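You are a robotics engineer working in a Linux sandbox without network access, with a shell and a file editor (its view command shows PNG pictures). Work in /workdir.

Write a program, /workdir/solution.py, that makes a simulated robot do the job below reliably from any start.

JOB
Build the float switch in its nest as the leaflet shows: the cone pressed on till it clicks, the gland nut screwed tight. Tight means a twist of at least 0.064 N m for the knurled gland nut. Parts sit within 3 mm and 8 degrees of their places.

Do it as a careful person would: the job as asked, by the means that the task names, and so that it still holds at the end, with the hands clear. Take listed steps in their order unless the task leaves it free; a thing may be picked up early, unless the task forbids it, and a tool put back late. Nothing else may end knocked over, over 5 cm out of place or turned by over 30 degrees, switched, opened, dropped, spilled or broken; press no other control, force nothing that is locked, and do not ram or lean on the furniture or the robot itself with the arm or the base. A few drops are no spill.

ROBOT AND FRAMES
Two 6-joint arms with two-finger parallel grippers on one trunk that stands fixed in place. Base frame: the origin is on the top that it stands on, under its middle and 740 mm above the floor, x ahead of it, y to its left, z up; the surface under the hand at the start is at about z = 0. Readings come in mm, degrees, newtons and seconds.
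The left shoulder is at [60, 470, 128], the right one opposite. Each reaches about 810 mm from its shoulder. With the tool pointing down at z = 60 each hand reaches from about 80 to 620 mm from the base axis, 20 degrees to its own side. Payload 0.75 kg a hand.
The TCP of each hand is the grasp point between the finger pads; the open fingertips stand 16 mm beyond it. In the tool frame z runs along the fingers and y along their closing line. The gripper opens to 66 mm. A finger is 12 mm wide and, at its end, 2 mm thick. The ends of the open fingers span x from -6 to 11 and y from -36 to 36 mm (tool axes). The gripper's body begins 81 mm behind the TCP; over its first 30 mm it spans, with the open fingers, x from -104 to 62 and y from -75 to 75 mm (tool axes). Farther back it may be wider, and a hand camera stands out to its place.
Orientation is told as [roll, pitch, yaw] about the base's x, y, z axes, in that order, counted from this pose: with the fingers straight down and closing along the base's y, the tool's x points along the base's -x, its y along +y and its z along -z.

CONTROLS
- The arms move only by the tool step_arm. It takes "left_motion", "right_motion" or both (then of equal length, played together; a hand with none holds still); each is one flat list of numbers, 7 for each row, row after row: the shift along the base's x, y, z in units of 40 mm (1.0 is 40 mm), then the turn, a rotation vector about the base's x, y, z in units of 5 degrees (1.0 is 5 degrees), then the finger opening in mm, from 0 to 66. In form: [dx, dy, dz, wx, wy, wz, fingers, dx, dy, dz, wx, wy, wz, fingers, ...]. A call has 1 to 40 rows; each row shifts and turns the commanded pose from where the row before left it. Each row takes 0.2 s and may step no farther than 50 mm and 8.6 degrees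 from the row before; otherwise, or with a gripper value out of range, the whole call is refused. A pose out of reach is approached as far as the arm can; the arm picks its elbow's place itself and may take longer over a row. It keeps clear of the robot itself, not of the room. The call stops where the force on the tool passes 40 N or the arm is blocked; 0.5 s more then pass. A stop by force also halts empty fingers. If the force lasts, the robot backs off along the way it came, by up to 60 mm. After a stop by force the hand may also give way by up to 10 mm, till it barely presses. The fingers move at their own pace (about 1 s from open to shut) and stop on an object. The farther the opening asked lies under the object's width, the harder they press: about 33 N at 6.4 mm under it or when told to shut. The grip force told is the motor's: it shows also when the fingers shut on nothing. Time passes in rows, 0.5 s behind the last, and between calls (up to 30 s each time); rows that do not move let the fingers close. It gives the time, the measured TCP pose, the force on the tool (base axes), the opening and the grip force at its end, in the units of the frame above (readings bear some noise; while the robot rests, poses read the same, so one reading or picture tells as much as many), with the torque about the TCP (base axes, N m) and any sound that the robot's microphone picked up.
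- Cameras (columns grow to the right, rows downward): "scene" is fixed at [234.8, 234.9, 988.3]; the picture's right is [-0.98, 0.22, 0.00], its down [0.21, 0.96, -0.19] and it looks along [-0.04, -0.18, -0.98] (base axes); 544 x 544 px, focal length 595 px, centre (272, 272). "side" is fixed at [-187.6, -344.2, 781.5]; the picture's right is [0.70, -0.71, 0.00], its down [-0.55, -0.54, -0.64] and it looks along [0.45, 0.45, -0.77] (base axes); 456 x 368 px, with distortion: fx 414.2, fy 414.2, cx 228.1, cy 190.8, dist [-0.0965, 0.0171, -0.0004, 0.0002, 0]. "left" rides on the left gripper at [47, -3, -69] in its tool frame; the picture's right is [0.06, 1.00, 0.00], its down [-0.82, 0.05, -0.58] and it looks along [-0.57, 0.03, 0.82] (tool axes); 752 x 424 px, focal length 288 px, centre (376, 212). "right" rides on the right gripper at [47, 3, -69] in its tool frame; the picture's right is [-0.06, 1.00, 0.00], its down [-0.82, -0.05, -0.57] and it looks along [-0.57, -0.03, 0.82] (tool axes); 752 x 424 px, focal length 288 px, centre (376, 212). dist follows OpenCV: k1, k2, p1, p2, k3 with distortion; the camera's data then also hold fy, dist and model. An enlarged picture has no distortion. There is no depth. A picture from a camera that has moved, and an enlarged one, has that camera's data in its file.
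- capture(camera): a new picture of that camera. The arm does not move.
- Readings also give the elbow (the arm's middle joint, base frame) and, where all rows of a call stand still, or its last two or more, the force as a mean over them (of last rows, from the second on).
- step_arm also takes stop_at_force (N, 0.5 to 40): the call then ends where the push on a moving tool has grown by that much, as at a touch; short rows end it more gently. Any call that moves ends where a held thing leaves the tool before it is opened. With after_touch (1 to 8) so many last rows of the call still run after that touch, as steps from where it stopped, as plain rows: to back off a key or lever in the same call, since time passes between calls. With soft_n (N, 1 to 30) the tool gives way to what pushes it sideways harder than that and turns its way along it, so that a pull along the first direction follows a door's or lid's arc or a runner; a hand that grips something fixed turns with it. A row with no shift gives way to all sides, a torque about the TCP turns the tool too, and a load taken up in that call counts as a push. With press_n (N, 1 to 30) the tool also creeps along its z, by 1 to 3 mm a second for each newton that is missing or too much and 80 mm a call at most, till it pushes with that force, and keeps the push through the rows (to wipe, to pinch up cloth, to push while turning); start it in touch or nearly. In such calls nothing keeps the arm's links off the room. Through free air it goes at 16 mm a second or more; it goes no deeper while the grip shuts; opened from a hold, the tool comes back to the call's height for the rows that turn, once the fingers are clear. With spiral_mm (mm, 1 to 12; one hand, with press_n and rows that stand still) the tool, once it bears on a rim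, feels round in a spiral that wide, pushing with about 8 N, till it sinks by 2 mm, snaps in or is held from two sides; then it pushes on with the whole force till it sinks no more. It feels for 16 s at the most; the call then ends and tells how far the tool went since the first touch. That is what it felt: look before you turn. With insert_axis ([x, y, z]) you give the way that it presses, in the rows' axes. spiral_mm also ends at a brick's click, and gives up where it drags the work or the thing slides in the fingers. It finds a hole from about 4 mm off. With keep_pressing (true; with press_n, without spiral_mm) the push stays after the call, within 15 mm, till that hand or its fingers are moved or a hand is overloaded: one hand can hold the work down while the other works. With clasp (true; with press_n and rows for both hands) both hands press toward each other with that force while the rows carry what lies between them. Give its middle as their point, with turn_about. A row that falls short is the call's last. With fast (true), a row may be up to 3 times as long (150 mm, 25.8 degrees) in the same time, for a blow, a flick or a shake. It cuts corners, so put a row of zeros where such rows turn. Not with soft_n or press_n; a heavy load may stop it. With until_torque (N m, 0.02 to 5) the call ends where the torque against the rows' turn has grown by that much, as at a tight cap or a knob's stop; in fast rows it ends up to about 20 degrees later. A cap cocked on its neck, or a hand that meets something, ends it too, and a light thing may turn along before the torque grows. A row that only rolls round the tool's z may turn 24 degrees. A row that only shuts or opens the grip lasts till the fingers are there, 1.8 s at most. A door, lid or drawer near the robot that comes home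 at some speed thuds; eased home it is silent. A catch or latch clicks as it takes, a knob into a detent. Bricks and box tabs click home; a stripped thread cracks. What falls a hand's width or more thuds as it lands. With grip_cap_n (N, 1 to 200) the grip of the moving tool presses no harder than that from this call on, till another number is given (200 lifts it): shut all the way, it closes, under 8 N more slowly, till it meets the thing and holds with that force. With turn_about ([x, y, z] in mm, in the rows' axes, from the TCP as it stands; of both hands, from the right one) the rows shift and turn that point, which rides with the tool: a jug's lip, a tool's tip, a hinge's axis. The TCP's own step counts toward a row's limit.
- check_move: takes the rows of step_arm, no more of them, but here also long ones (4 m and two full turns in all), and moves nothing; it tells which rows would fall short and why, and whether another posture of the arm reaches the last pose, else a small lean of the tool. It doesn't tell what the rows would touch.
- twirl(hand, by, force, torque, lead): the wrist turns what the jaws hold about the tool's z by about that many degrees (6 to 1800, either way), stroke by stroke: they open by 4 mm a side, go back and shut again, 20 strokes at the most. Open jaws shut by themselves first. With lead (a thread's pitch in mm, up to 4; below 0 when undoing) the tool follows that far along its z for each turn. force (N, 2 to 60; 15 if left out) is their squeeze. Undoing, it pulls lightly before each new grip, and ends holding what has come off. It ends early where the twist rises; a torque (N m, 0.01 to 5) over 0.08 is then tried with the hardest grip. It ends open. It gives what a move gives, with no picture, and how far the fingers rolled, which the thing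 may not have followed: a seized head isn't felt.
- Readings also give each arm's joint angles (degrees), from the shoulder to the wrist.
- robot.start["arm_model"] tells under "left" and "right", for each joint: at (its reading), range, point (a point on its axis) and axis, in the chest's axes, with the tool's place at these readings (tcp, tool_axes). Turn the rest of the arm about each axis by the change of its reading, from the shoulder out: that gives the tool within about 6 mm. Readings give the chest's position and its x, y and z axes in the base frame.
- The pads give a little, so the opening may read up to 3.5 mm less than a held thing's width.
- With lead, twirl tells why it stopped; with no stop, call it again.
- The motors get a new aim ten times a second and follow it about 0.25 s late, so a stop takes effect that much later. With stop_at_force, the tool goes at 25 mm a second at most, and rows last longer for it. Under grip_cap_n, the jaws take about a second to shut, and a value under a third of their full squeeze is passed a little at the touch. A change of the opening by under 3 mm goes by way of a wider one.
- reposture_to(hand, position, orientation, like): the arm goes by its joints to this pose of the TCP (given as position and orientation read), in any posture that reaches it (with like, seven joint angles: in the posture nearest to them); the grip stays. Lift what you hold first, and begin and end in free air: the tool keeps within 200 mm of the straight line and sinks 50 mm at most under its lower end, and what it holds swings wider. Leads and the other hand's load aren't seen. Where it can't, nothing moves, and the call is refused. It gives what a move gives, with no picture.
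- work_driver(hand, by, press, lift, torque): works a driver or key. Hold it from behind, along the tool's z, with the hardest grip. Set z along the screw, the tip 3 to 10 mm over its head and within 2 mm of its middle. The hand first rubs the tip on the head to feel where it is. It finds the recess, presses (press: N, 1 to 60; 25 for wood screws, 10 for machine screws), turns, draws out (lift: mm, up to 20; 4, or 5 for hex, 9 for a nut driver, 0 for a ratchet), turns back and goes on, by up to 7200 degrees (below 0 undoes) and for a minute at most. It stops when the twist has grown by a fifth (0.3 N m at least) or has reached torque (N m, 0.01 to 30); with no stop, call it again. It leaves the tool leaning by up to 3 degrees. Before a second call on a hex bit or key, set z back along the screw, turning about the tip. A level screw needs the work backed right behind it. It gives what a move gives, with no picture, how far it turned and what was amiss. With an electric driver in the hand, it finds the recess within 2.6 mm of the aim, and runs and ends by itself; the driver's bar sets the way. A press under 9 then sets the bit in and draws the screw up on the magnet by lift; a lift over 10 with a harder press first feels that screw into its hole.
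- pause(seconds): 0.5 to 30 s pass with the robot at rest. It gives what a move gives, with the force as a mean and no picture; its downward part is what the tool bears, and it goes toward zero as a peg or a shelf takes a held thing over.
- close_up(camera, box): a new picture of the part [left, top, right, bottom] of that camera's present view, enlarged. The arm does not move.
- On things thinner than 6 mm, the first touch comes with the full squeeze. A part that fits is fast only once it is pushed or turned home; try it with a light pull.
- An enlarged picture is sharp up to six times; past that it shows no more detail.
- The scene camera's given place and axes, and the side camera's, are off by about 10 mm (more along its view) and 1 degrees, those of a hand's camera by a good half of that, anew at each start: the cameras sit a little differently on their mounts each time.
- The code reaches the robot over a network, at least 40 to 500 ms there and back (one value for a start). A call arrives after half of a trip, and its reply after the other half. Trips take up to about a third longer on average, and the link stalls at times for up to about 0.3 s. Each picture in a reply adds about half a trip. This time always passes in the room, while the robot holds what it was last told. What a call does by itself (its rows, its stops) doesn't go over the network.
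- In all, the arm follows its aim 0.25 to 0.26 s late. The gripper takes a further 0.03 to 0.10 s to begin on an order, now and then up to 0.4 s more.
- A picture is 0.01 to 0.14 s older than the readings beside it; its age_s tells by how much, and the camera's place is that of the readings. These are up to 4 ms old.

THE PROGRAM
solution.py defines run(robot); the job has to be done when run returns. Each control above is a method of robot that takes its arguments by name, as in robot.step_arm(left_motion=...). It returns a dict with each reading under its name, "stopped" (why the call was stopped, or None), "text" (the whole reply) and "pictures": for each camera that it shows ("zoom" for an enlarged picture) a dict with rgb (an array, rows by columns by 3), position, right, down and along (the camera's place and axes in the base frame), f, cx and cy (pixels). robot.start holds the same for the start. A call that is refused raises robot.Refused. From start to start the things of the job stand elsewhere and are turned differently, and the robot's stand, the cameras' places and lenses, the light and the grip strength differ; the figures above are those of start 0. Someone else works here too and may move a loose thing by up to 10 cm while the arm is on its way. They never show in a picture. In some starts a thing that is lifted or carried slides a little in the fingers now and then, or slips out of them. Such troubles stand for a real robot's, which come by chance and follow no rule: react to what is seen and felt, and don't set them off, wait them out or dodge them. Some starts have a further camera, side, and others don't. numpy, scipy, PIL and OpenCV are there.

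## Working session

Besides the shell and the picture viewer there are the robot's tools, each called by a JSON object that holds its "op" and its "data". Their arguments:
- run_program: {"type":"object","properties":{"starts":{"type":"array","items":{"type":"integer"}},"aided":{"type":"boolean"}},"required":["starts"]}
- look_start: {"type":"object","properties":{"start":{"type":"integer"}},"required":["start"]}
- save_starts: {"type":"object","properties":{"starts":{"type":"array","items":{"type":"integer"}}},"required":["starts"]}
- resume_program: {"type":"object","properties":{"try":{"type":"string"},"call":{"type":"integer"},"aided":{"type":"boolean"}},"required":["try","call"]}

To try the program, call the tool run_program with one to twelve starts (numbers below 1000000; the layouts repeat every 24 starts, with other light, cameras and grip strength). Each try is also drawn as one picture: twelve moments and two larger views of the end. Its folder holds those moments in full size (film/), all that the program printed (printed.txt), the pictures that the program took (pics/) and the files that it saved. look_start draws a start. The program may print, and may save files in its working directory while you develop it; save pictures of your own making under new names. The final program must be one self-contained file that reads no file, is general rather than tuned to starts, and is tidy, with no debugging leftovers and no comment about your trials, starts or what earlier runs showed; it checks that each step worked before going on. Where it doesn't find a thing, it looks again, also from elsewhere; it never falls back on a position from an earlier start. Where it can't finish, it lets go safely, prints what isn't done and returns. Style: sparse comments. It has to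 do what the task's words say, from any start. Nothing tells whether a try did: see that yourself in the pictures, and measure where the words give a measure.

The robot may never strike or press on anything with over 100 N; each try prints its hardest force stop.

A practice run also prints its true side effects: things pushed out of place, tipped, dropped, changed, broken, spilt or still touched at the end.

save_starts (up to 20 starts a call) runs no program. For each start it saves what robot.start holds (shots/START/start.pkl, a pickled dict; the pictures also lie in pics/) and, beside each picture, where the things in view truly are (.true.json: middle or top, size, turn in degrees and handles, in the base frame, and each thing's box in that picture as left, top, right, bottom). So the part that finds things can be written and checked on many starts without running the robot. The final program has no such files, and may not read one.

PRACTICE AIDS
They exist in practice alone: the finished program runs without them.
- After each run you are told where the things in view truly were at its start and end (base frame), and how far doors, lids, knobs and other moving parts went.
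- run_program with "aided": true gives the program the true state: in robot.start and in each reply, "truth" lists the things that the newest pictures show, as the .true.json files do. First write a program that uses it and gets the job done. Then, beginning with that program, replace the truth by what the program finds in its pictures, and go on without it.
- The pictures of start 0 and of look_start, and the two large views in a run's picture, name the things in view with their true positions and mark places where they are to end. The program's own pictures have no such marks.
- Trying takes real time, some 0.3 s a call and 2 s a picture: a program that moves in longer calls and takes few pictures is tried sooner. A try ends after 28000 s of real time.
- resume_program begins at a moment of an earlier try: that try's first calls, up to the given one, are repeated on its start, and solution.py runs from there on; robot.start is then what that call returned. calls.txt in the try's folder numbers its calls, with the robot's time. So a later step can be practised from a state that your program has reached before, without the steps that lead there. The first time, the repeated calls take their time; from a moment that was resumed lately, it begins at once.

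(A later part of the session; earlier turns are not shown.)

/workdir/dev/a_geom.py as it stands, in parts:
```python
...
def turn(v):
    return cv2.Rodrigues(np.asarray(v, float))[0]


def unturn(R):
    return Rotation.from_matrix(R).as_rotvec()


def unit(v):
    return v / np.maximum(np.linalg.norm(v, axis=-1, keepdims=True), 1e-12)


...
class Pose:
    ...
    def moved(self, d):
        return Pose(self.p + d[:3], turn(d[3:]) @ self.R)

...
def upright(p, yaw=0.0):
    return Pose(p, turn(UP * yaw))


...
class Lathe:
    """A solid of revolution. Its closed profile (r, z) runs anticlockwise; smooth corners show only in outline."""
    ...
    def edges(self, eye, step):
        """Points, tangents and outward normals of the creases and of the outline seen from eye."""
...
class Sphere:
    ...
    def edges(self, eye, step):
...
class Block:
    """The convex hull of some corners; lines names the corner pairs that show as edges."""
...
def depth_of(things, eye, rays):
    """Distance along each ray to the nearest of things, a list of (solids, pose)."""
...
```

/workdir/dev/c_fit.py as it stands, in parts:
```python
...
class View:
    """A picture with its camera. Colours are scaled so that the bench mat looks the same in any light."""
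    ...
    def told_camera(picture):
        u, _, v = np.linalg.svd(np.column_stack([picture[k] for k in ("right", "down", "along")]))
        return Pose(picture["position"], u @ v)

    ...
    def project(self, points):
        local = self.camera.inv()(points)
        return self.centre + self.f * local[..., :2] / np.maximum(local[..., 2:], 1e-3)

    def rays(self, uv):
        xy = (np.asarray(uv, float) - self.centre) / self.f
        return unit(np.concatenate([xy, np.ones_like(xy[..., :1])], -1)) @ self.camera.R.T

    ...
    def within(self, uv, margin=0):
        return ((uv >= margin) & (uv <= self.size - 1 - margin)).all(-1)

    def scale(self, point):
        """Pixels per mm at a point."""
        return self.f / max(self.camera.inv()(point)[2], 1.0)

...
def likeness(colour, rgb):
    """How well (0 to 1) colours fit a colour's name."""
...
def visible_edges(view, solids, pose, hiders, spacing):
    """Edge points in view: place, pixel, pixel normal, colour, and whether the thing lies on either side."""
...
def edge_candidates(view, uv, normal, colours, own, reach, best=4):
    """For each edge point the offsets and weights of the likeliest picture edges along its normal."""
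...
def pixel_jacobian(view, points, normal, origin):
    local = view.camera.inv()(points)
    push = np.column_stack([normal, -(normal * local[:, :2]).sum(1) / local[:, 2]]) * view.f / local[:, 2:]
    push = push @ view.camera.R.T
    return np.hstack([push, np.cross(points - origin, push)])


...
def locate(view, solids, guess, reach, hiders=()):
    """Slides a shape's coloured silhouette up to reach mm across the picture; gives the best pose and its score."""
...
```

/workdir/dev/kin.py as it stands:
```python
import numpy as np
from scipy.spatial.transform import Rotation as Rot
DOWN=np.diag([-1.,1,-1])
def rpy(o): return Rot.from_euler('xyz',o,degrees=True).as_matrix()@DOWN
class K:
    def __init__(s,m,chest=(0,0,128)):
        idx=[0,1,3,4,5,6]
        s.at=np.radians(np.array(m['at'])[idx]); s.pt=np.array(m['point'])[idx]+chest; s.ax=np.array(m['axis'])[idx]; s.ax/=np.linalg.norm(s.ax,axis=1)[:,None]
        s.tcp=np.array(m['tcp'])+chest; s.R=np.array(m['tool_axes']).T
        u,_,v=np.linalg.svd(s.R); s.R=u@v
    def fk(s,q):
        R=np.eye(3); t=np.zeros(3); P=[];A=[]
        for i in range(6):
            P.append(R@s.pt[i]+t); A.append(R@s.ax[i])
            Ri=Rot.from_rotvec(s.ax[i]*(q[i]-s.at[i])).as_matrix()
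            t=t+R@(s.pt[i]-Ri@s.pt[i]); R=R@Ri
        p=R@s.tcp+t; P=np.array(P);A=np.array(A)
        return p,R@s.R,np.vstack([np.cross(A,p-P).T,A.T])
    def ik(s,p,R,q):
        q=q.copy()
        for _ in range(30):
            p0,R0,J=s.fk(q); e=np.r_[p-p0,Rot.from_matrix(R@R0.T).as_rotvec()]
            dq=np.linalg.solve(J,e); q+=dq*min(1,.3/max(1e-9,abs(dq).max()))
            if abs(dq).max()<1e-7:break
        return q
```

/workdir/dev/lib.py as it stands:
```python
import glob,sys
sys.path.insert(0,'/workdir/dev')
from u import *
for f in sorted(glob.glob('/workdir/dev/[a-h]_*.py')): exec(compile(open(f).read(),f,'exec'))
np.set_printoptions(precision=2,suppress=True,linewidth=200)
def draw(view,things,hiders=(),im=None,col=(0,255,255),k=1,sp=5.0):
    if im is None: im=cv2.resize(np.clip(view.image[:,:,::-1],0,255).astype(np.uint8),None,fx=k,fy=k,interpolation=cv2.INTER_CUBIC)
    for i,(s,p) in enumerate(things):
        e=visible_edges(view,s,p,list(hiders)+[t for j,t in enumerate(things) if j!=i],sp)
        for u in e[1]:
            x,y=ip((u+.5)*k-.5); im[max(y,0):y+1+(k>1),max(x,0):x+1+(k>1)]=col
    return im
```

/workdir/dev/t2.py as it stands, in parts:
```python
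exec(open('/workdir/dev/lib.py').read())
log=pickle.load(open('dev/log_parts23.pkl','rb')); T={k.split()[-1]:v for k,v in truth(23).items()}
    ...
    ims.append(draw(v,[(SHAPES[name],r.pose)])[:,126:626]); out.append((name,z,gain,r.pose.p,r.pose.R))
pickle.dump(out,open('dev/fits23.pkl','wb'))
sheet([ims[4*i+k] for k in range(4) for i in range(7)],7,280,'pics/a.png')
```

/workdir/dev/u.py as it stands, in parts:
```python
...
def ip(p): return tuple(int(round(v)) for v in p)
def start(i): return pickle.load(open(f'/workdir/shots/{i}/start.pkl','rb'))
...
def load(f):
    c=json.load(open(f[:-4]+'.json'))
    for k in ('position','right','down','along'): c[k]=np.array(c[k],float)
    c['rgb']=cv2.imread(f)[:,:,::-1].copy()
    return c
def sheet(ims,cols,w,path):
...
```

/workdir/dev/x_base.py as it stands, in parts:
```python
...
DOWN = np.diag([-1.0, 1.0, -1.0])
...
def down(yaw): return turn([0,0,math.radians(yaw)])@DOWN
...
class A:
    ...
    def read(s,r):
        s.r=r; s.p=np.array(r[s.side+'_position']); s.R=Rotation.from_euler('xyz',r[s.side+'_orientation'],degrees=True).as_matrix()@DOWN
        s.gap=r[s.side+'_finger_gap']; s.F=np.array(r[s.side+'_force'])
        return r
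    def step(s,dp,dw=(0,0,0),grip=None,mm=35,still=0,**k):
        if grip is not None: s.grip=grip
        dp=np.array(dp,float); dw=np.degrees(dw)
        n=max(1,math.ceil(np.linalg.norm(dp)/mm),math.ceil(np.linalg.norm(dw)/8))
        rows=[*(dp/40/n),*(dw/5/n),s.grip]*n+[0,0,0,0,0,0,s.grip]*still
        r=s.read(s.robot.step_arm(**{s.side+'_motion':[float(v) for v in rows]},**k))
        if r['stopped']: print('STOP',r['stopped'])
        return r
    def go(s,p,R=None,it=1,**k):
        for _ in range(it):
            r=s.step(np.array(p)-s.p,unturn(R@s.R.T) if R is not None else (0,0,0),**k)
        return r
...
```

View /workdir/pics/a.png

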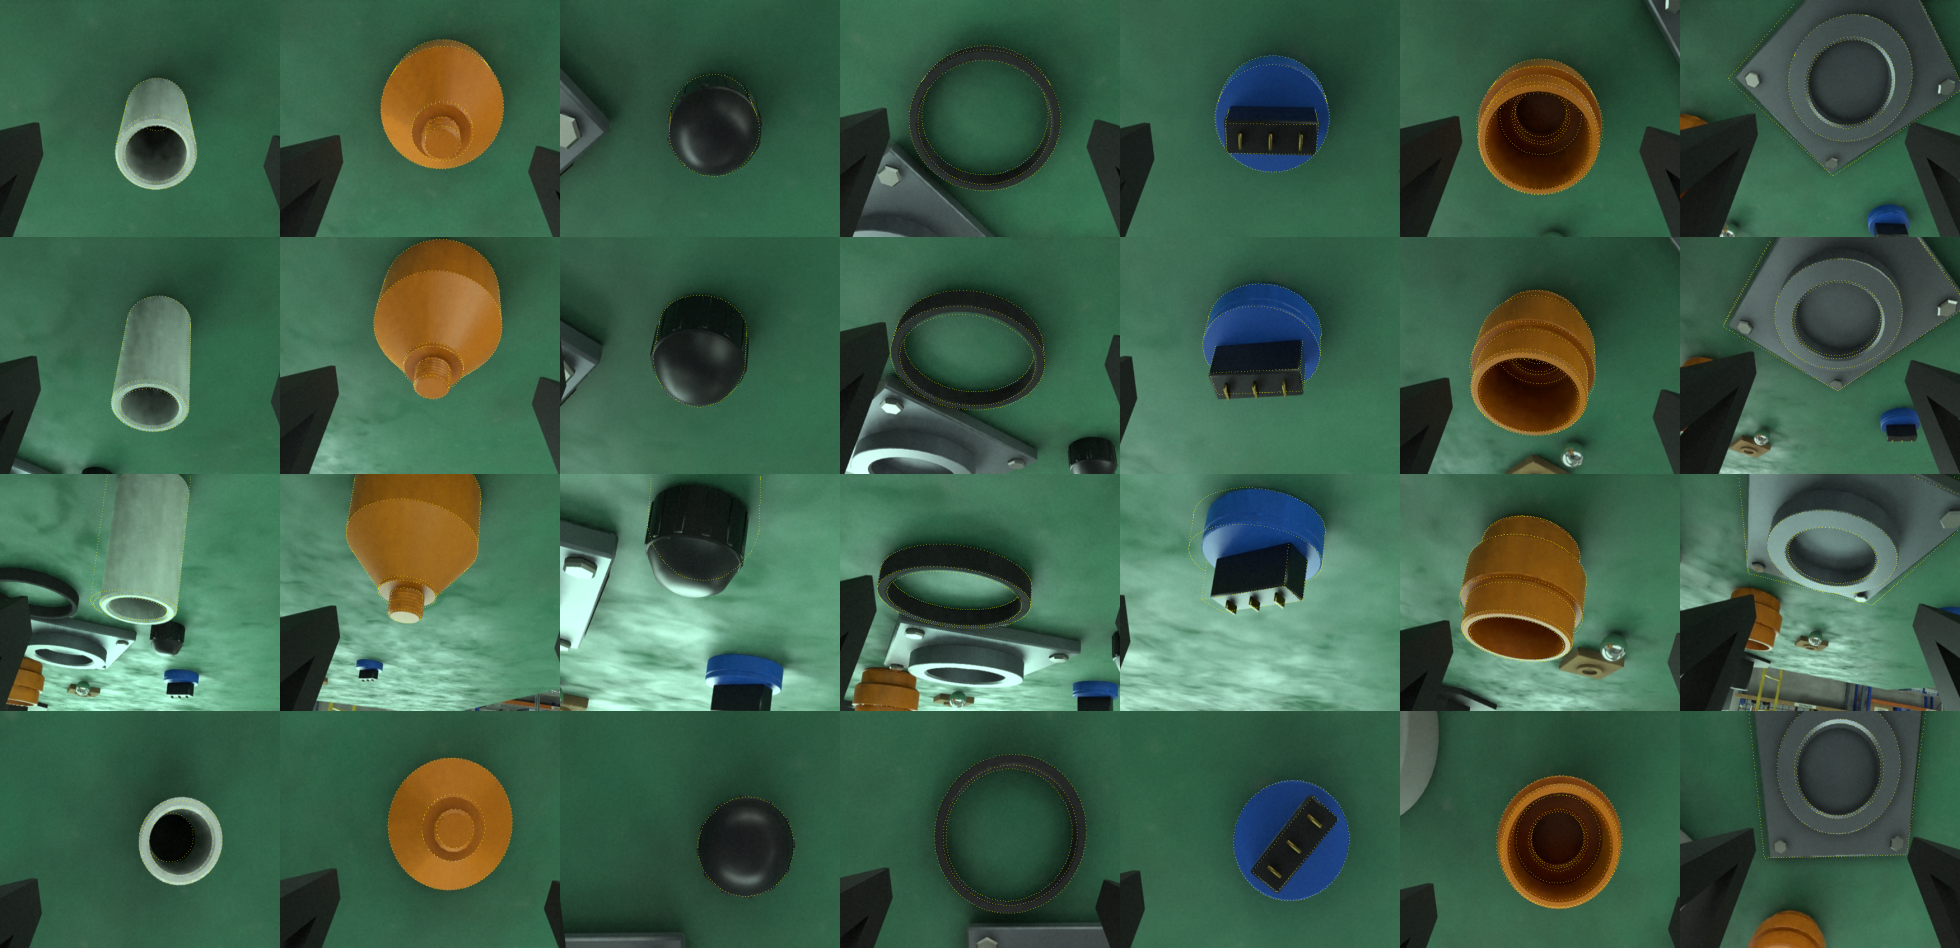

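```bash
cd /workdir; cat > dev/t3.py <<'E'
exec(open('/workdir/dev/lib.py').read())
from scipy.spatial import cKDTree
fits=pickle.load(open('dev/fits23.pkl','rb'))
M={
'nest':(dict(px=54.,py=50.,ph=8.,rh=18.,rc=27.,ri=25.5,ch=16.5),lambda p:[box('grey',p['px'],p['py'],0,p['ph']),Lathe('grey',[(37,p['ph']),(37,p['rh']),(p['rc'],p['rh']),(p['ri'],p['ch']),(p['ri'],p['ph'])])]),
'cup':(dict(rf=25.,zb=15.5,zs=36.,rn=26.,zc=49.,rt=25.,ri=22.,zi=14.,rs=15.5,rb=14.3,zb2=12.8,z0=6.,rsh=29.,zs2=35.5),lambda p:[Lathe('orange',[(0,0),(p['rf']-1.5,0),(p['rf'],1.5),(p['rf'],p['zb']-1.5),(28,p['zb']-1.5),(29.5,p['zb']),(29.5,p['zs']),(p['rn'],p['zs']),(p['rn'],p['zc']),(p['rt'],50),(p['ri'],50),(p['ri'],p['zi']),(p['rs'],p['zi']),(p['rb'],p['zb2']),(p['rb'],p['z0']),(0,p['z0'])])]),
'guide':(dict(ri=10.7,rt=13.,c=1.,h=50.),lambda p:[Lathe('white',[(p['ri'],0),(p['rt'],0),(14,p['c']),(14,p['h']-p['c']),(p['rt'],p['h']),(p['ri'],p['h'])])]),
'carrier':(dict(h=10.,bx=14.,by=5.,bh=22.),lambda p:[Lathe('blue',[(15.5,0),(19,0),(19,p['h']),(0,p['h']),(0,7),(14.3,7),(14.3,1.2)]),box('black',p['bx'],p['by'],p['h'],p['bh'])]),
'gasket':(dict(ri=26.5,h=8.),lambda p:[Lathe('black',[(p['ri'],0),(30,0),(30,p['h']),(p['ri'],p['h'])])]),
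'cone':(dict(z1=26.,r2=13.,z2=48.,z3=50.,rs=7.,h=60.),lambda p:[Lathe('orange',[(27,0),(30,0),(30,p['z1']),(p['r2'],p['z2']),(p['r2'],p['z3']),(p['rs'],p['z3']),(p['rs'],p['h']),(0,p['h']),(0,45),(27,25)])]),
'nut':(dict(z1=13.,r1=11.3,r2=10.3,r3=8.5,r4=6.,h=22.),lambda p:[Lathe('black',[(7.3,0),(12.2,0),(12.2,p['z1']),(p['r1'],p['z1']),(p['r2'],16.5),(p['r3'],19.5),(p['r4'],p['h']),(0,p['h']),(0,12),(7.3,12)],smooth=(4,5,6))]),
}
ims=[]
for name,(par,mk) in M.items():
    V=[[View(z,gain=g),Pose(p,R)] for n,z,g,p,R in fits if n==name]
    # repair the oblique start from the neighbouring view's error
    for v in V:
        best=fit(v[0],mk(par),v[1],[2,2,3,.03,.03,.05],tries=60)
        if best.support<.45:
            for k in range(40):
                rng=np.random.default_rng(k); g=Pose(v[1].p+rng.normal(size=3)*[8,12,6],turn([0,-.07,0])@upright([0,0,0],v[1].yaw).R)
                r=fit(v[0],mk(par),g,[4,4,4,.03,.03,.05],tries=30)
                if r.support>best.support: best=r
        v[1]=best.pose
    keys=list(par); p0=dict(par)
    for it,width in enumerate([4,3,3,2,2,1.5,1.5,1.2,1,1,1,1]):
        n=len(keys); H=np.zeros((n+6*len(V),)*2); b=np.zeros(len(H)); sup=[]
        for i,(v,pose) in enumerate(V):
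            S=mk(par); pts,uv,nr,col,own=visible_edges(v,S,pose,[],4.0)
            pl,w=edge_candidates(v,uv,nr,col,own,10,3)
            eye=pose.inv()(v.camera.p); step=4.0/v.scale(pose.p)
            raw=pose(np.vstack([s.edges(eye,step) for s in S])[:,:3]); idx=cKDTree(raw).query(pts)[1]
            J=np.zeros((len(pts),len(H))); J[:,n+6*i:n+6*i+6]=pixel_jacobian(v,pts,nr,pose.p)
            for j,k in enumerate(keys):
                for eps in (1e-4,-1e-4):
                    r2=pose(np.vstack([s.edges(eye,step) for s in mk({**par,k:par[k]+eps})])[:,:3])
                    if len(r2)==len(raw): J[:,j]=((v.project(r2[idx])-uv)*nr).sum(1)/eps; break
            ww=w*np.exp(-.5*(pl/width)**2); sup.append(ww.max(1).mean()); ww/=ww.sum(1,keepdims=True)+.1
            H+=J.T@(J*ww.sum(1)[:,None]); b+=J.T@(ww*pl).sum(1)
        H+=np.diag([3.]*n+[.1,.1,.1,30,30,30]*len(V)); b[:n]+=3*np.array([p0[k]-par[k] for k in keys])
        d=np.linalg.solve(H,b)
        for j,k in enumerate(keys): par[k]+=d[j]
        for i,v in enumerate(V): v[1]=v[1].moved(d[n+6*i:n+6*i+6])
    sd=np.sqrt(np.diag(np.linalg.inv(H)))
    print(name,' '.join(f'{k}={par[k]:.2f}({sd[j]:.2f})' for j,k in enumerate(keys)),np.round(sup,2),[(v[1].R[:2,2]/DEG).round(1).tolist() for v in V])
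    ims+=[draw(V[k][0],[(mk(par),V[k][1])],sp=7)[:,166:586] for k in (1,2)]
sheet(ims[:2]+ims[2:4]+ims[6:8]+ims[12:14],4,420,'pics/a.png')
E
python3 dev/t3.py
```

```text
nest px=54.93(0.04) py=49.71(0.03) ph=8.69(0.12) rh=19.75(0.12) rc=27.14(0.02) ri=25.60(0.02) ch=18.18(0.13) [0.77 0.66 0.78 0.79] [[-3.5, 0.4], [-4.1, -0.0], [-5.8, -0.4], [-2.5, 0.9]]
cup rf=24.84(0.04) zb=16.18(0.05) zs=34.22(0.04) rn=26.28(0.02) zc=48.91(0.03) rt=25.34(0.02) ri=22.99(0.02) zi=16.33(0.09) rs=14.19(0.03) rb=14.28(0.03) zb2=15.08(0.13) z0=3.62(0.21) rsh=29.00(0.58) zs2=35.50(0.58) [0.62 0.67 0.63 0.71] [[-3.4, 0.7], [-4.3, 0.3], [-5.0, 0.5], [-2.7, 0.8]]
guide ri=10.49(0.02) rt=13.03(0.02) c=0.72(0.03) h=49.94(0.14) [0.68 0.61 0.44 0.68] [[-3.5, -0.2], [-4.8, -0.8], [-3.8, -2.9], [-2.0, 0.1]]
carrier h=10.23(0.04) bx=13.80(0.02) by=5.44(0.01) bh=24.10(0.05) [0.69 0.63 0.46 0.85] [[-3.3, 0.2], [-4.0, -0.5], [-5.5, -2.1], [-2.0, 0.4]]
gasket ri=27.31(0.01) h=8.17(0.02) [0.47 0.54 0.55 0.37] [[-2.0, -0.3], [-3.3, 0.1], [-3.9, 0.4], [0.2, 3.4]]
cone z1=25.50(0.13) r2=12.55(0.02) z2=48.60(0.14) z3=48.98(0.14) rs=7.72(0.02) h=58.69(0.15) [0.77 0.72 0.53 0.85] [[-3.1, -1.9], [-3.5, -3.3], [-2.5, -3.5], [-2.0, -1.1]]
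nut z1=14.22(0.05) r1=12.18(0.01) r2=10.96(0.06) r3=9.57(0.05) r4=5.79(0.35) h=22.05(0.18) [0.43 0.27 0.34 0.45] [[-3.1, 2.2], [-3.9, 2.5], [-5.4, -2.8], [0.7, 3.4]]
```

View /workdir/pics/a.png

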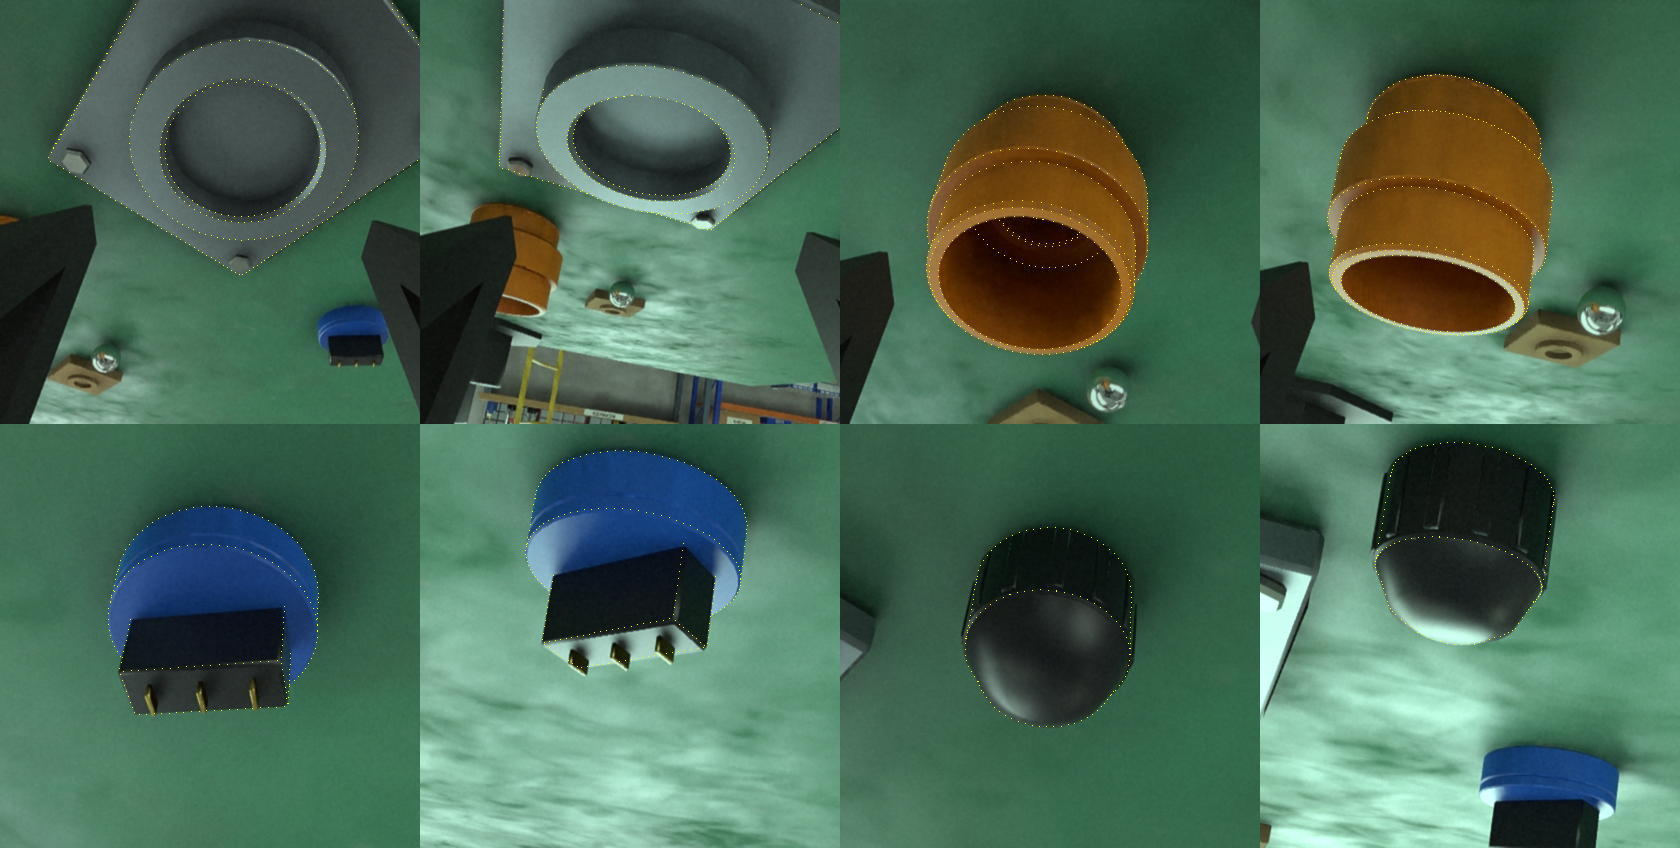

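```bash
cd /workdir; cat > dev/b_models.py <<'E'

# ---------------------------------------------------------------- the things (mm, z = 0 at their foot)

SHAPES = {
    "nest": [box("grey", 55, 50, 0, 8), Lathe("grey", [(37, 8), (37, 19.3), (27.1, 19.3), (25.6, 17.8), (25.6, 8)])],
    "cup": [Lathe("orange", [(0, 0), (23.5, 0), (25, 1.5), (25, 14.5), (28, 14.5), (29.5, 16), (29.5, 34.2),
                             (26.3, 34.2), (26.3, 49), (25.3, 50), (23, 50), (23, 16), (14.3, 16), (14.3, 4), (0, 4)])],
    "guide": [Lathe("white", [(10.5, 0), (13, 0), (14, 0.8), (14, 49.2), (13, 50), (10.5, 50)])],
    "ball": [Sphere("steel", 10)],
    "carrier": [Lathe("blue", [(14.3, 0), (19, 0), (19, 10.2), (0, 10.2), (0, 7), (14.3, 7)]),
                box("black", 13.8, 5.45, 10.2, 24.1)],
    "gasket": [Lathe("black", [(27.2, 0), (30, 0), (30, 8), (27.2, 8)])],
    "cone": [Lathe("orange", [(27, 0), (30, 0), (30, 26), (12.5, 49.4), (7.7, 49.4), (7.7, 59.3), (0, 59.3), (0, 45),
                              (27, 25)])],
    "nut": [Lathe("black", [(8, 0), (12.2, 0), (12.2, 14.2), (11, 16.5), (9.5, 19.5), (6, 22), (0, 22), (0, 12), (8, 12)],
                  smooth=(3, 4, 5))],
}

E
cat > dev/t4.py <<'E'
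exec(open('/workdir/dev/lib.py').read())
from scipy.optimize import least_squares
log=pickle.load(open('dev/log_nest23.pkl','rb'))
def tool(r,s): return Pose(r[s+'_position'],Rotation.from_euler('xyz',r[s+'_orientation'],degrees=True).as_matrix()@DOWN)
def lines(p,gap):
    out=[]
    for s in (-1,1):
        y=gap/2+p[0]
        out+=[((p[1],s*y,16),(p[2],s*y,16)),((p[2],s*y,16),(p[2]+p[3],s*(y+p[7]),-24)),((p[1],s*(y+p[4]),16),(p[1]+p[5],s*(y+p[4]+p[6]),-4))]
    return np.array(out,float)
data=[]
for tag,s,r,pic in log:
    if tag.startswith('finger') and r[s+'_finger_gap']>5:
        cam=tool(r,s).inv()@View.told_camera(pic); v=View(pic,cam)
        m=likeness('mat',v.image)
        G=v.image[...,1]-v.image[...,0]
        from skimage import measure
        data.append((s,r[s+'_finger_gap'],v,cam))
E
sed -i '/skimage/d' dev/t4.py; cat >> dev/t4.py <<'E'
for s in('left','right'):
    c=[d[3] for d in data if d[0]==s][0]; print(s,c.p,c.R.round(4).tolist())
def contour(v):
    G=v.image[...,1]; f=4
    Gu=cv2.resize(G,None,fx=f,fy=f,interpolation=cv2.INTER_CUBIC)
    m=(Gu<78).astype(np.uint8); cs=cv2.findContours(m,cv2.RETR_EXTERNAL,cv2.CHAIN_APPROX_NONE)[0]
    return (np.vstack([c[:,0] for c in cs if len(c)>600])+.5)/f-.5
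C=[contour(d[2]) for d in data]
from scipy.spatial import cKDTree
TR=[cKDTree(c) for c in C]
def res(x,cut):
    out=[]
    for (s,gap,v,cam),c,tr in zip(data,C,TR):
        v.camera=cam.moved(x[8:14] if s=='left' else x[14:20])
        for a,b in lines(x[:8],gap):
            uv=v.project(a+np.outer(np.linspace(.1,.9,12),b-a)); n=unit(uv[-1]-uv[0])[::-1]*[1,-1]
            d=(c[tr.query(uv)[1]]-uv)@n*288/v.f
            out.append(np.where(v.within(uv,2),d,0))
    return np.r_[np.concatenate(out),x[8:]/np.tile([3,3,3,.004,.004,.004],2)*.3,(x[1]+x[2])*10]
x=np.r_[0,6,-6,-5,2,4,12,0,np.zeros(12)].astype(float)
for k,s in enumerate(('left','right')):
    best=None
    for dx in range(-14,15,3):
        for dy in range(-12,13,3):
            for dz in (-6,0,6):
                y=x.copy(); y[8+6*k:11+6*k]=dx,dy,dz; e=np.minimum(abs(res(y,0)),8).sum()
                if best is None or e<best[0]: best=e,y
    x=best[1]
for fs in (4,2,1,.5):
    x=least_squares(res,x,args=(0,),loss='cauchy',f_scale=fs,diff_step=None,x_scale=np.r_[np.ones(8),np.tile([1,1,1,.01,.01,.01],2)]).x
print(x[:8]); print(x[8:11],x[11:14]/DEG,x[14:17],x[17:20]/DEG, np.median(abs(res(x,0))))
ims=[]
for s,gap,v,cam in data:
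    im=np.clip(v.image[...,::-1],0,255).astype(np.uint8).copy()
    for a,b in lines(x[:8],gap): cv2.line(im,ip(v.project(a)),ip(v.project(b)),(0,255,255))
    ims.append(im)
sheet([ims[i] for i in (1,3,6,9)],2,600,'pics/a.png')
E
python3 dev/t4.py
```

```text
left [ 47.26  -2.73 -68.27] [[0.0607, -0.8169, -0.5736], [0.9982, 0.0489, 0.0359], [-0.0013, -0.5747, 0.8183]]
right [ 47.53   2.56 -68.5 ] [[-0.0581, -0.8168, -0.574], [0.9983, -0.0481, -0.0327], [-0.0009, -0.5749, 0.8182]]
[ -0.03   5.05  -5.05 -13.8    1.29   4.07   9.18   3.91]
[-4.07 -4.78 -4.88] [ 0.07 -0.15  0.26] [-4.64 -2.87  0.79] [0.34 0.17 0.26] 0.14274610891195616
```

View /workdir/pics/a.png

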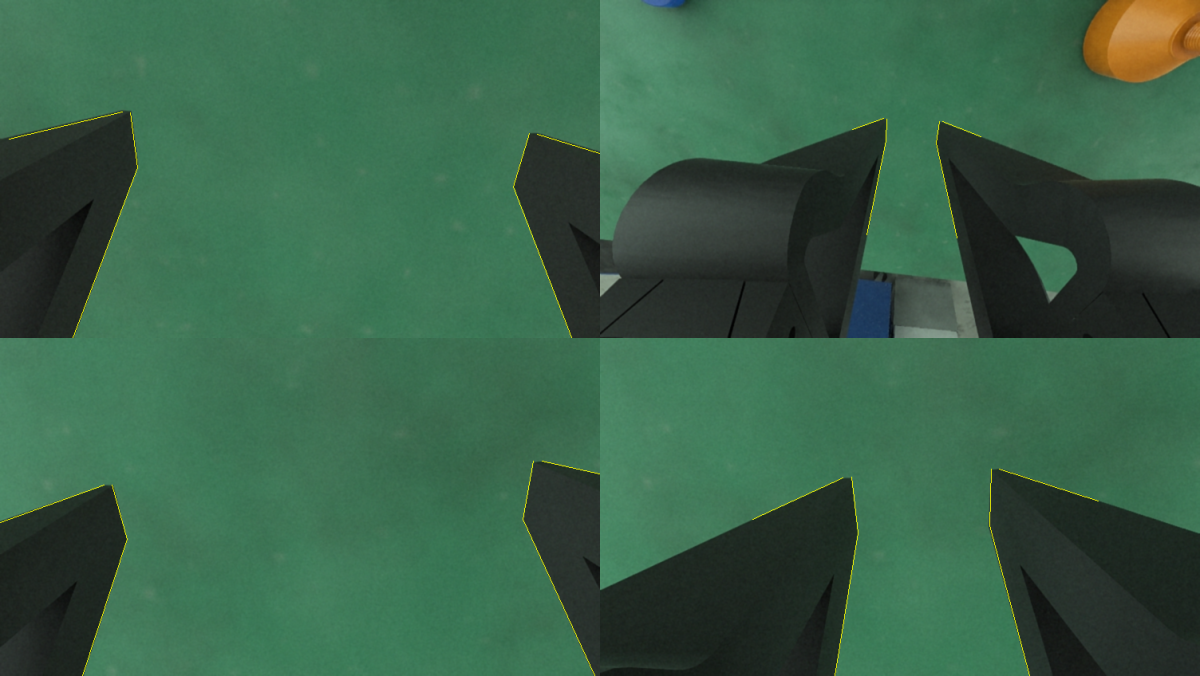

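```bash
cd /workdir; cat >> dev/b_models.py <<'E'

def fingers(gap):
    """The two fingers in the tool frame, and the blocks that carry them."""
    solids = []
    for side in (-1, 1):
        corners = [(5.05, 0, 16), (-5.05, 0, 16), (5.05, 1.3, 16), (-5.05, 1.3, 16),
                   (14.2, 4.4, -29), (-20.6, 4.4, -29), (14.2, 21.95, -29), (-20.6, 21.95, -29)]
        root = [(x, y, z) for x, z in ((17, -24), (24, -45), (24, -66), (-22, -29), (-34, -66)) for y in (6, 56)]
        for points, lines in ((corners, ((0, 1), (1, 5), (2, 6))), (root, ())):
            solids.append(Block("black", (np.array(points) + [0, gap / 2, 0]) * [1, side, 1], lines))
    return solids

E
cat > dev/t5.py <<'E'
exec(open('/workdir/dev/lib.py').read())
def tool(r,s): return Pose(r[s+'_position'],Rotation.from_euler('xyz',r[s+'_orientation'],degrees=True).as_matrix()@DOWN)
out=[];ims=[]
for i in range(24):
    st=start(i)
    for s in('left','right'):
        pic=st['pictures'][s]; cam=tool(st,s).inv()@View.told_camera(pic); v=View(pic,cam,View(st['pictures']['scene']).gain if 0 else None)
        F=fingers(st[s+'_finger_gap'])
        r=fit(v,F,Pose(),[5,5,5,.008,.008,.008],tries=200); r=fit(v,F,r.pose,[2,2,2,.008,.008,.008])
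        c=r.pose.inv()@cam
        if r.support>.5: out.append(np.r_[c.p-cam.p,unturn(c.R@cam.R.T)/DEG])
        if i<6 or r.support<.5: print(i,s,cam.p,c.p-cam.p,unturn(c.R@cam.R.T)/DEG,round(r.support,2),r.count)
print(np.mean(out,0),np.std(out,0),len(out))
log=pickle.load(open('dev/log_nest23.pkl','rb'))
for k in (0,2,3,5):
    tag,s,r,pic=log[k]; cam=tool(r,s).inv()@View.told_camera(pic); v=View(pic,cam); F=fingers(r[s+'_finger_gap'])
    p=fit(v,F,Pose([4,4,4]),[3,3,3,.008,.008,.008],tries=200).pose
    g=np.stack(np.meshgrid(np.arange(752),np.arange(424)),-1); m=np.isfinite(depth_of([(F,p)],v.camera.p,v.rays(g).reshape(-1,3))).reshape(424,752)
    im=np.clip(v.image[...,::-1],0,255).astype(np.uint8).copy(); im[m,2]+=50; ims.append(im)
sheet(ims,2,500,'pics/a.png')
E
python3 dev/t5.py
```

```text
0 left [ 47.28  -2.78 -68.4 ] [ 7.06 -1.1  -0.61] [-0.36 -0.14  0.01] 0.94 124
0 right [ 47.8    2.54 -68.2 ] [-0.97  0.94 -4.36] [ 0.08 -0.82  0.33] 0.79 120
1 left [ 47.35  -2.98 -68.48] [-4.75 -5.83  2.14] [-0.2  -0.16 -0.72] 0.95 132
1 right [ 46.18   3.3  -68.31] [-3.47 -3.76  7.  ] [ 0.08 -0.13 -0.61] 0.89 140
2 left [ 47.4   -3.2  -68.29] [ 7.82  3.74 -5.72] [-0.03 -0.08 -0.23] 0.91 116
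2 right [ 46.81   2.55 -68.17] [ 1.6  -3.15 -0.14] [ 0.53 -0.57  0.08] 0.93 126
3 left [ 46.88  -2.78 -68.61] [-2.5  -2.01  5.97] [ 0.02 -0.31 -0.4 ] 0.85 138
3 right [ 47.28   3.4  -68.4 ] [-5.39 -1.28  6.49] [ 0.14 -0.23  0.6 ] 0.85 140
4 left [ 47.09  -2.96 -68.53] [-11.84  -1.76   1.41] [-0.23 -0.25 -0.22] 0.85 137
4 right [ 46.92   2.3  -68.44] [ 7.11 -0.09 -2.07] [ 0.05 -0.74  0.04] 0.86 122
5 left [ 47.05  -2.82 -68.47] [-4.98  3.14  2.61] [-0.57 -0.4  -0.22] 0.95 134
5 right [ 46.7    1.94 -68.43] [-0.3  -2.62  0.67] [-0.23 -0.44  0.3 ] 0.96 130
19 right [ 46.61   3.46 -68.49] [-2.82 -1.74  2.28] [-0.18 -0.39  0.06] 0.45 132
[-1.61 -0.72 -0.66  0.04 -0.33 -0.05] [4.67 3.21 6.16 0.28 0.21 0.3 ] 47
```

View /workdir/pics/a.png

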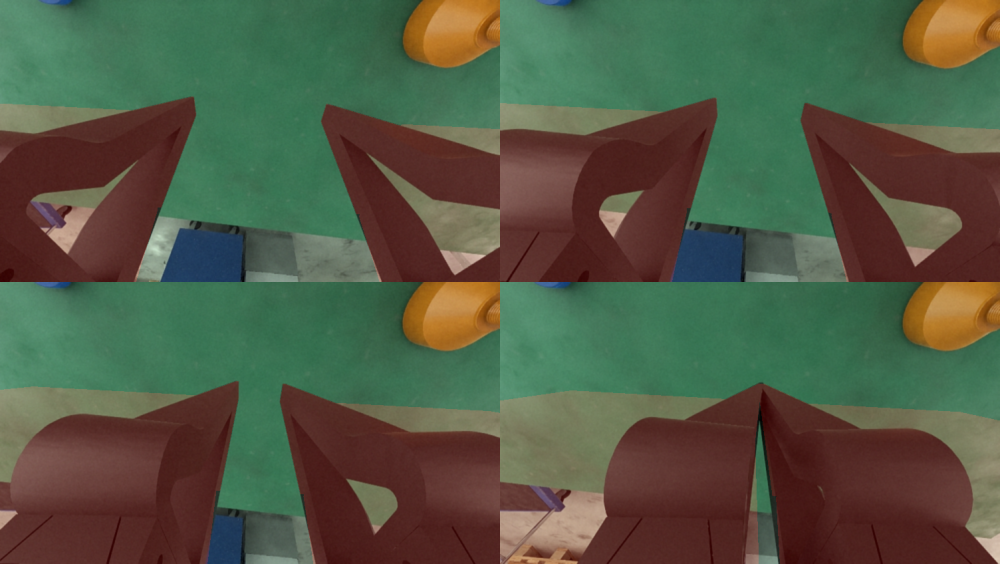

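```bash
cd /workdir; python3 - <<'E'
s=open('dev/b_models.py').read()
s=s.replace("((17, -24), (24, -45), (24, -66), (-22, -29), (-34, -66)) for y in (6, 56)]","((10, -26), (17, -40), (17, -60), (-22, -29), (-34, -66)) for y in (6, 50)]")
open('dev/b_models.py','w').write(s)
E
cat > dev/t6.py <<'E'
exec(open('/workdir/dev/lib.py').read())
from kin import K
from scipy.optimize import least_squares
def tool(r,s): return Pose(r[s+'_position'],Rotation.from_euler('xyz',r[s+'_orientation'],degrees=True).as_matrix()@DOWN)
log=pickle.load(open('dev/log_nest23.pkl','rb')); st=start(23)
mount={}
for tag,s,r,pic in log:
    if tag=='finger' and r[s+'_finger_gap']>60:
        cam=tool(r,s).inv()@View.told_camera(pic); v=View(pic,cam); F=fingers(66)
        f=fit(v,F,Pose(),[5,5,5,.008,.008,.008],tries=200); f=fit(v,F,f.pose,[2,2,2,.008,.008,.008]); mount[s]=f.pose.inv()@cam; print(s,mount[s].p,f.support)
obs={'left':[],'right':[]}
for tag,s,r,pic in log:
    if tag!='nest': continue
    T=tool(r,s); v=View(pic,T@mount[s]); H=[(fingers(66),T)]
    g,sc=locate(v,SHAPES['nest'],upright([155,62,0],85*DEG),35,H)
    f=fit(v,SHAPES['nest'],g,[5,5,6,.06,.06,.08],H,tries=200); f=fit(v,SHAPES['nest'],f.pose,[2,2,3,.02,.02,.02],H,tries=60)
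    print(s,round(sc,2),f.pose.p,f.pose.R[:2,2]/DEG,round(f.pose.yaw/DEG,1),round(f.support,2),f.count,np.array(r[s+'_joint angles'])[[0,1,3,4,5,6]])
    if f.support>.45: obs[s].append((np.radians(np.array(r[s+'_joint angles'])[[0,1,3,4,5,6]]),T,v.camera.inv()@f.pose))
pickle.dump((obs,mount),open('dev/obs23.pkl','wb'))
E
python3 dev/t6.py
```

```text
left [ 43.25  -7.85 -73.39] 0.9118807575037913
right [ 42.97  -0.85 -67.92] 0.7475060881942606
left 0.95 [157.44  54.77   2.52] [-3.76  0.29] 83.9 0.7 305 [ 88.7   2.8 109.1 -10.9  59.6  83. ]
left 0.91 [164.26  59.02  -4.76] [-2.69  0.19] 84.9 0.83 258 [79.  20.8 77.2  3.9 91.6 80.5]
left 0.93 [163.06  56.65  -3.98] [-3.36  0.51] 84.3 0.72 292 [84.2 20.9 84.8  0.4 82.  86.9]
left 0.95 [156.5   55.95  -6.77] [-2.85  1.79] 84.5 0.79 242 [74.   4.9 97.2  2.7 83.1 -9.1]
left 0.94 [163.5   57.33  -2.29] [-3.43  0.34] 84.7 0.8 256 [83.4 10.7 88.  -4.2 85.7 79.4]
left 0.96 [159.75  54.04  -4.91] [-2.53  1.74] 84.5 0.86 251 [77.4 12.7 89.9  7.5 86.6 20.4]
left 0.93 [162.83  56.53  -3.5 ] [-3.71  0.77] 84.7 0.82 291 [78.7 12.8 94.2  8.5 73.5 58.9]
left 0.93 [166.91  58.11  -3.45] [-3.35  0.21] 84.9 0.84 245 [80.  11.4 87.6  7.6 79.  95.4]
left 0.91 [165.73  51.88   0.9 ] [-3.78  1.21] 84.5 0.72 247 [87.5  4.6 93.3 -6.9 76.7 51.5]
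left 0.94 [160.59  53.43   0.68] [-3.12  0.67] 84.5 0.68 275 [87.8 10.2 95.2 -6.9 76.2 70. ]
left 0.95 [164.91  54.62  -3.48] [-3.76  1.06] 85.1 0.81 231 [79.5  7.9 90.8  9.2 84.3 67. ]
left 0.91 [167.3   58.62  -2.35] [-2.45 -0.08] 85.2 0.83 221 [ 81.9  10.4  80.9   3.3  87.9 120.6]
left 0.94 [161.41  55.63  -5.47] [-2.76  1.54] 84.8 0.86 239 [75.8  9.6 90.8  8.1 87.6 33.5]
left 0.94 [159.58  59.38  -3.5 ] [-2.77  0.59] 84.4 0.84 248 [ 81.   19.9  88.4   6.6  81.2 114.3]
left 0.93 [166.34  57.8   -1.  ] [-2.95  0.08] 84.7 0.81 270 [ 86.5  16.4  80.2  -5.   84.5 111.5]
left 0.94 [161.79  52.93  -1.82] [-2.63  0.96] 84.5 0.69 262 [88.  15.1 86.8 -7.3 86.2 64.4]
right 0.85 [145.58  90.93   4.98] [-1.61 -2.75] 92.4 0.79 341 [84.8 28.2 76.4  0.7 70.  24.1]
right 0.63 [149.13  84.45  -0.16] [-1.04 -2.33] 91.9 0.77 296 [ 83.   48.9  37.4   8.3  96.7 114.1]
right 0.81 [143.21  88.7    0.77] [-0.28 -2.93] 93.0 0.8 364 [83.3 44.  50.9 -4.4 95.6 -0.9]
right 0.86 [147.36  88.65   2.83] [-0.89 -2.92] 92.6 0.84 328 [82.  36.1 60.4  3.9 87.  42.8]
right 0.81 [146.9   89.38   4.63] [-1.65 -2.25] 92.6 0.78 348 [85.1 25.5 76.  -6.5 70.7 49.4]
right 0.8 [144.17  92.04   5.05] [-0.94 -2.21] 92.9 0.81 343 [87.7 26.7 73.3 -8.5 71.7 14.9]
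right 0.71 [148.92  87.4    3.53] [-1.7  -2.38] 92.1 0.68 328 [88.6 32.7 64.2 -8.4 75.2 91.6]
right 0.81 [151.86  89.05   2.01] [-1.95 -3.69] 92.6 0.74 302 [83.5 33.7 63.7  7.1 73.9 62.2]
right 0.8 [145.85  91.07   1.3 ] [-0.84 -3.67] 91.9 0.84 287 [79.7 42.1 48.6 10.3 94.8 -3.4]
right 0.81 [147.05  89.78   4.71] [-1.57 -2.88] 92.3 0.79 297 [77.1 24.8 80.3 10.5 70.1 -0.2]
right 0.62 [149.98  85.21   2.11] [-1.01 -1.87] 93.4 0.75 310 [ 87.   41.7  45.3  -8.7  89.4 107. ]
right 0.82 [147.62  87.02   1.91] [-1.06 -2.94] 92.7 0.83 330 [81.7 40.7 55.6  0.6 85.  40.8]
right 0.61 [150.34  84.41   1.67] [-1.28 -1.93] 92.2 0.8 306 [ 85.5  40.8  49.3   0.8  82.8 124.7]
right 0.68 [151.34  86.38   0.35] [-1.19 -2.51] 91.9 0.83 299 [80.9 43.7 42.1 10.8 91.9 94.5]
right 0.65 [149.39  86.1   -0.38] [-0.9  -2.45] 92.0 0.81 310 [ 82.6  59.8  13.8   6.5 111.1  98.9]
right 0.81 [149.4   89.03   3.75] [-1.07 -3.05] 92.3 0.79 325 [82.1 31.5 67.1  9.6 79.4 54.7]
```

```bash
cd /workdir; cat > dev/t7.py <<'E'
exec(open('/workdir/dev/lib.py').read())
from kin import K
from scipy.optimize import least_squares
obs,mount=pickle.load(open('dev/obs23.pkl','rb')); st=start(23)
Ks={s:K(st['arm_model'][s]) for s in obs}
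Q={s:[Ks[s].ik(T.p,T.R,q) for q,T,_ in obs[s]] for s in obs}
print('ik-reading',{s:np.abs(np.degrees([a-o[0] for a,o in zip(Q[s],obs[s])])).max(0) for s in obs})
def grav(k,q):
    p,R,J=k.fk(q); A=J[3:].T
    # point masses: elbow, wrist, gripper
    tau=np.zeros(6)
    Rr=np.eye(3); t=np.zeros(3); P=[]
    for i in range(6):
        P.append(Rr@k.pt[i]+t); Ri=turn(k.ax[i]*(q[i]-k.at[i])); t=t+Rr@(k.pt[i]-Ri@k.pt[i]); Rr=Rr@Ri
    for m,c,n in ((1.1,P[2],2),(.7,(P[2]+P[4])/2,3),(.9,p-R[:,2]*125-R[:,0]*10,6)):
        for i in range(n): tau[i]+=np.cross(c-P[i],[0,0,-9.8*m/1000])@A[i]
    return tau
G={s:[grav(Ks[s],q) for q in Q[s]] for s in obs}
print(np.array(G['left']).mean(0),np.array(G['left']).std(0))
for use_c,use_m in ((0,0),(0,1),(1,1)):
  def res(x,raw=False):
    N=upright([x[0],x[1],0],x[2]); out=[]
    for j,s in enumerate(obs):
        y=x[3+18*j:21+18*j]
        for q,g,(q0,T,C) in zip(Q[s],G[s],obs[s]):
            p,R,_=Ks[s].fk(q+y[:6]+use_c*y[12:18]*g); P=Pose(p,R)@mount[s].moved(use_m*y[6:12])@C
            out.append(N.to(P))
    out=np.array(out)
    if raw: return out
    return np.r_[(out/[.7,.7,.7,.004,.004,.003]).ravel(),x[3:]/np.tile([.04]*6+[2,2,2,.008,.008,.008]+[.02]*6,2)]
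  x=least_squares(res,np.r_[155,70,1.55,np.zeros(36)],x_scale='jac').x
  print('sag',use_c,'mount',use_m,'nest',x[:2],x[2]/DEG,'rms',res(x,True).std(0)/[1,1,1,DEG,DEG,DEG])
  for j,s in enumerate(obs):
    y=x[3+18*j:21+18*j]; print('  ',s,y[:6]/DEG,y[6:9],y[9:12]/DEG,y[12:]/DEG)
print(res(x,True)[:16]/[1,1,1,DEG,DEG,DEG])
E
python3 dev/t7.py
```

```text
ik-reading {'left': array([0.06, 0.08, 0.11, 0.07, 0.08, 0.08]), 'right': array([0.08, 0.23, 0.39, 0.07, 0.17, 0.09])}
[ 0.    6.74  3.57  0.06 -0.01 -0.  ] [0.   0.65 0.09 0.08 0.07 0.01]
sag 0 mount 0 nest [145.99  67.31] 89.04916028100283 rms [1.29 2.4  0.8  0.53 0.32 0.23]
   left [-0.39 -1.02  0.53  3.24  1.33  3.51] [-0. -0.  0.] [0. 0. 0.] [-0. -0.  0.  0. -0.  0.]
   right [-0.36 -1.29  2.38  0.89  1.52  3.03] [0. 0. 0.] [0. 0. 0.] [0. 0. 0. 0. 0. 0.]
sag 0 mount 1 nest [149.1   69.53] 89.17208916391517 rms [0.5  0.38 0.82 0.26 0.27 0.23]
   left [-0.89 -0.91  0.52  2.55  1.37  3.02] [ 1.93  1.28 -1.65] [ 0.3   0.83 -0.19] [-0. -0.  0. -0. -0.  0.]
   right [-0.8  -0.3   0.6   0.54  2.26  2.43] [ 2.92 -0.17 -0.31] [-0.09  0.5   0.1 ] [0. 0. 0. 0. 0. 0.]
sag 1 mount 1 nest [148.29  69.37] 89.11885517426666 rms [0.43 0.38 0.7  0.26 0.26 0.24]
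   left [-0.78 -1.38  1.44  2.51  1.72  3.09] [ 1.78  1.29 -0.07] [ 0.36  0.81 -0.19] [ 0.    0.07 -0.33  0.97  0.76  0.57]
   right [-0.72 -0.99  0.37  0.52  2.27  2.56] [ 2.82 -0.04  0.32] [-0.1   0.52  0.1 ] [-0.    0.06  0.09  0.29  0.12  0.29]
[[-0.98  0.13  1.03  0.12 -0.06 -0.16]
 [-0.32  0.21  0.66  0.41  0.29  0.09]
 [ 1.03  0.18 -0.94  0.17 -0.45 -0.02]
 [-0.65 -0.13 -2.61 -0.37 -0.09 -0.23]
 [-0.45  0.11  0.2   0.02 -0.22  0.13]
 [ 0.07  0.1  -0.36 -0.18  0.36 -0.3 ]
 [-0.11  0.11  0.28  0.31 -0.14 -0.01]
 [ 0.24  0.18  0.05  0.31  0.14  0.  ]
 [ 0.85  0.08  0.23 -0.34 -0.06 -0.08]
 [-0.3  -0.3   1.08 -0.04  0.17  0.28]
 [ 0.31  0.04 -0.28 -0.05 -0.38  0.11]
 [ 0.22 -0.71  0.67  0.19  0.66  0.12]
 [-0.23  0.59 -0.75 -0.26  0.34 -0.14]
 [-0.42 -0.21  0.84 -0.07 -0.28 -0.03]
 [ 0.21 -0.3   0.29 -0.01  0.19  0.03]
 [ 0.53 -0.47 -0.41 -0.31  0.31  0.23]]
```

```bash
cd /workdir
cat > dev/e4.py <<'E'
def run(robot):
    log=[]; rng=np.random.default_rng(1)
    for side,P in (('left',[300,200,160]),('right',[330,-40,150])):
        a=A(robot,side)
        if log: a.read(r)
        k=K(robot.start['arm_model'][side]); a.go(P,down(0),still=3)
        qm=lambda: k.ik(a.p,a.R,np.radians(np.array(a.r[side+'_joint angles'])[[0,1,3,4,5,6]]))
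        qc=qm(); q0=qc.copy(); sgn=np.ones(6)
        for i in range(110):
            flip=rng.random(6)<.15; sgn[flip]*=-1; off=np.degrees(qc-q0); sgn=np.where(abs(off)>3,-np.sign(off),sgn)
            d=np.radians(sgn*rng.choice([0,.1,.2,.3,.5,1.0],6))
            p1,R1,_=k.fk(qc); p2,R2,_=k.fk(qc+d); qc=qc+d
            r=a.step(p2-p1,unturn(R2@R1.T),still=1)
            log.append((side,np.degrees(qc-q0),np.degrees(qm()-q0),k.fk(qc)[2].T@np.r_[a.F/1000,r[side+'_moment']],r['clock']))
        r=a.go([330,380 if side=='left' else -380,250],down(0))
    pickle.dump(log,open('log.pkl','wb'))
E
(cat dev/x_base.py; sed -n '2p;5,100p' dev/kin.py; cat dev/e4.py) > solution.py
```

```text
(no output)
```

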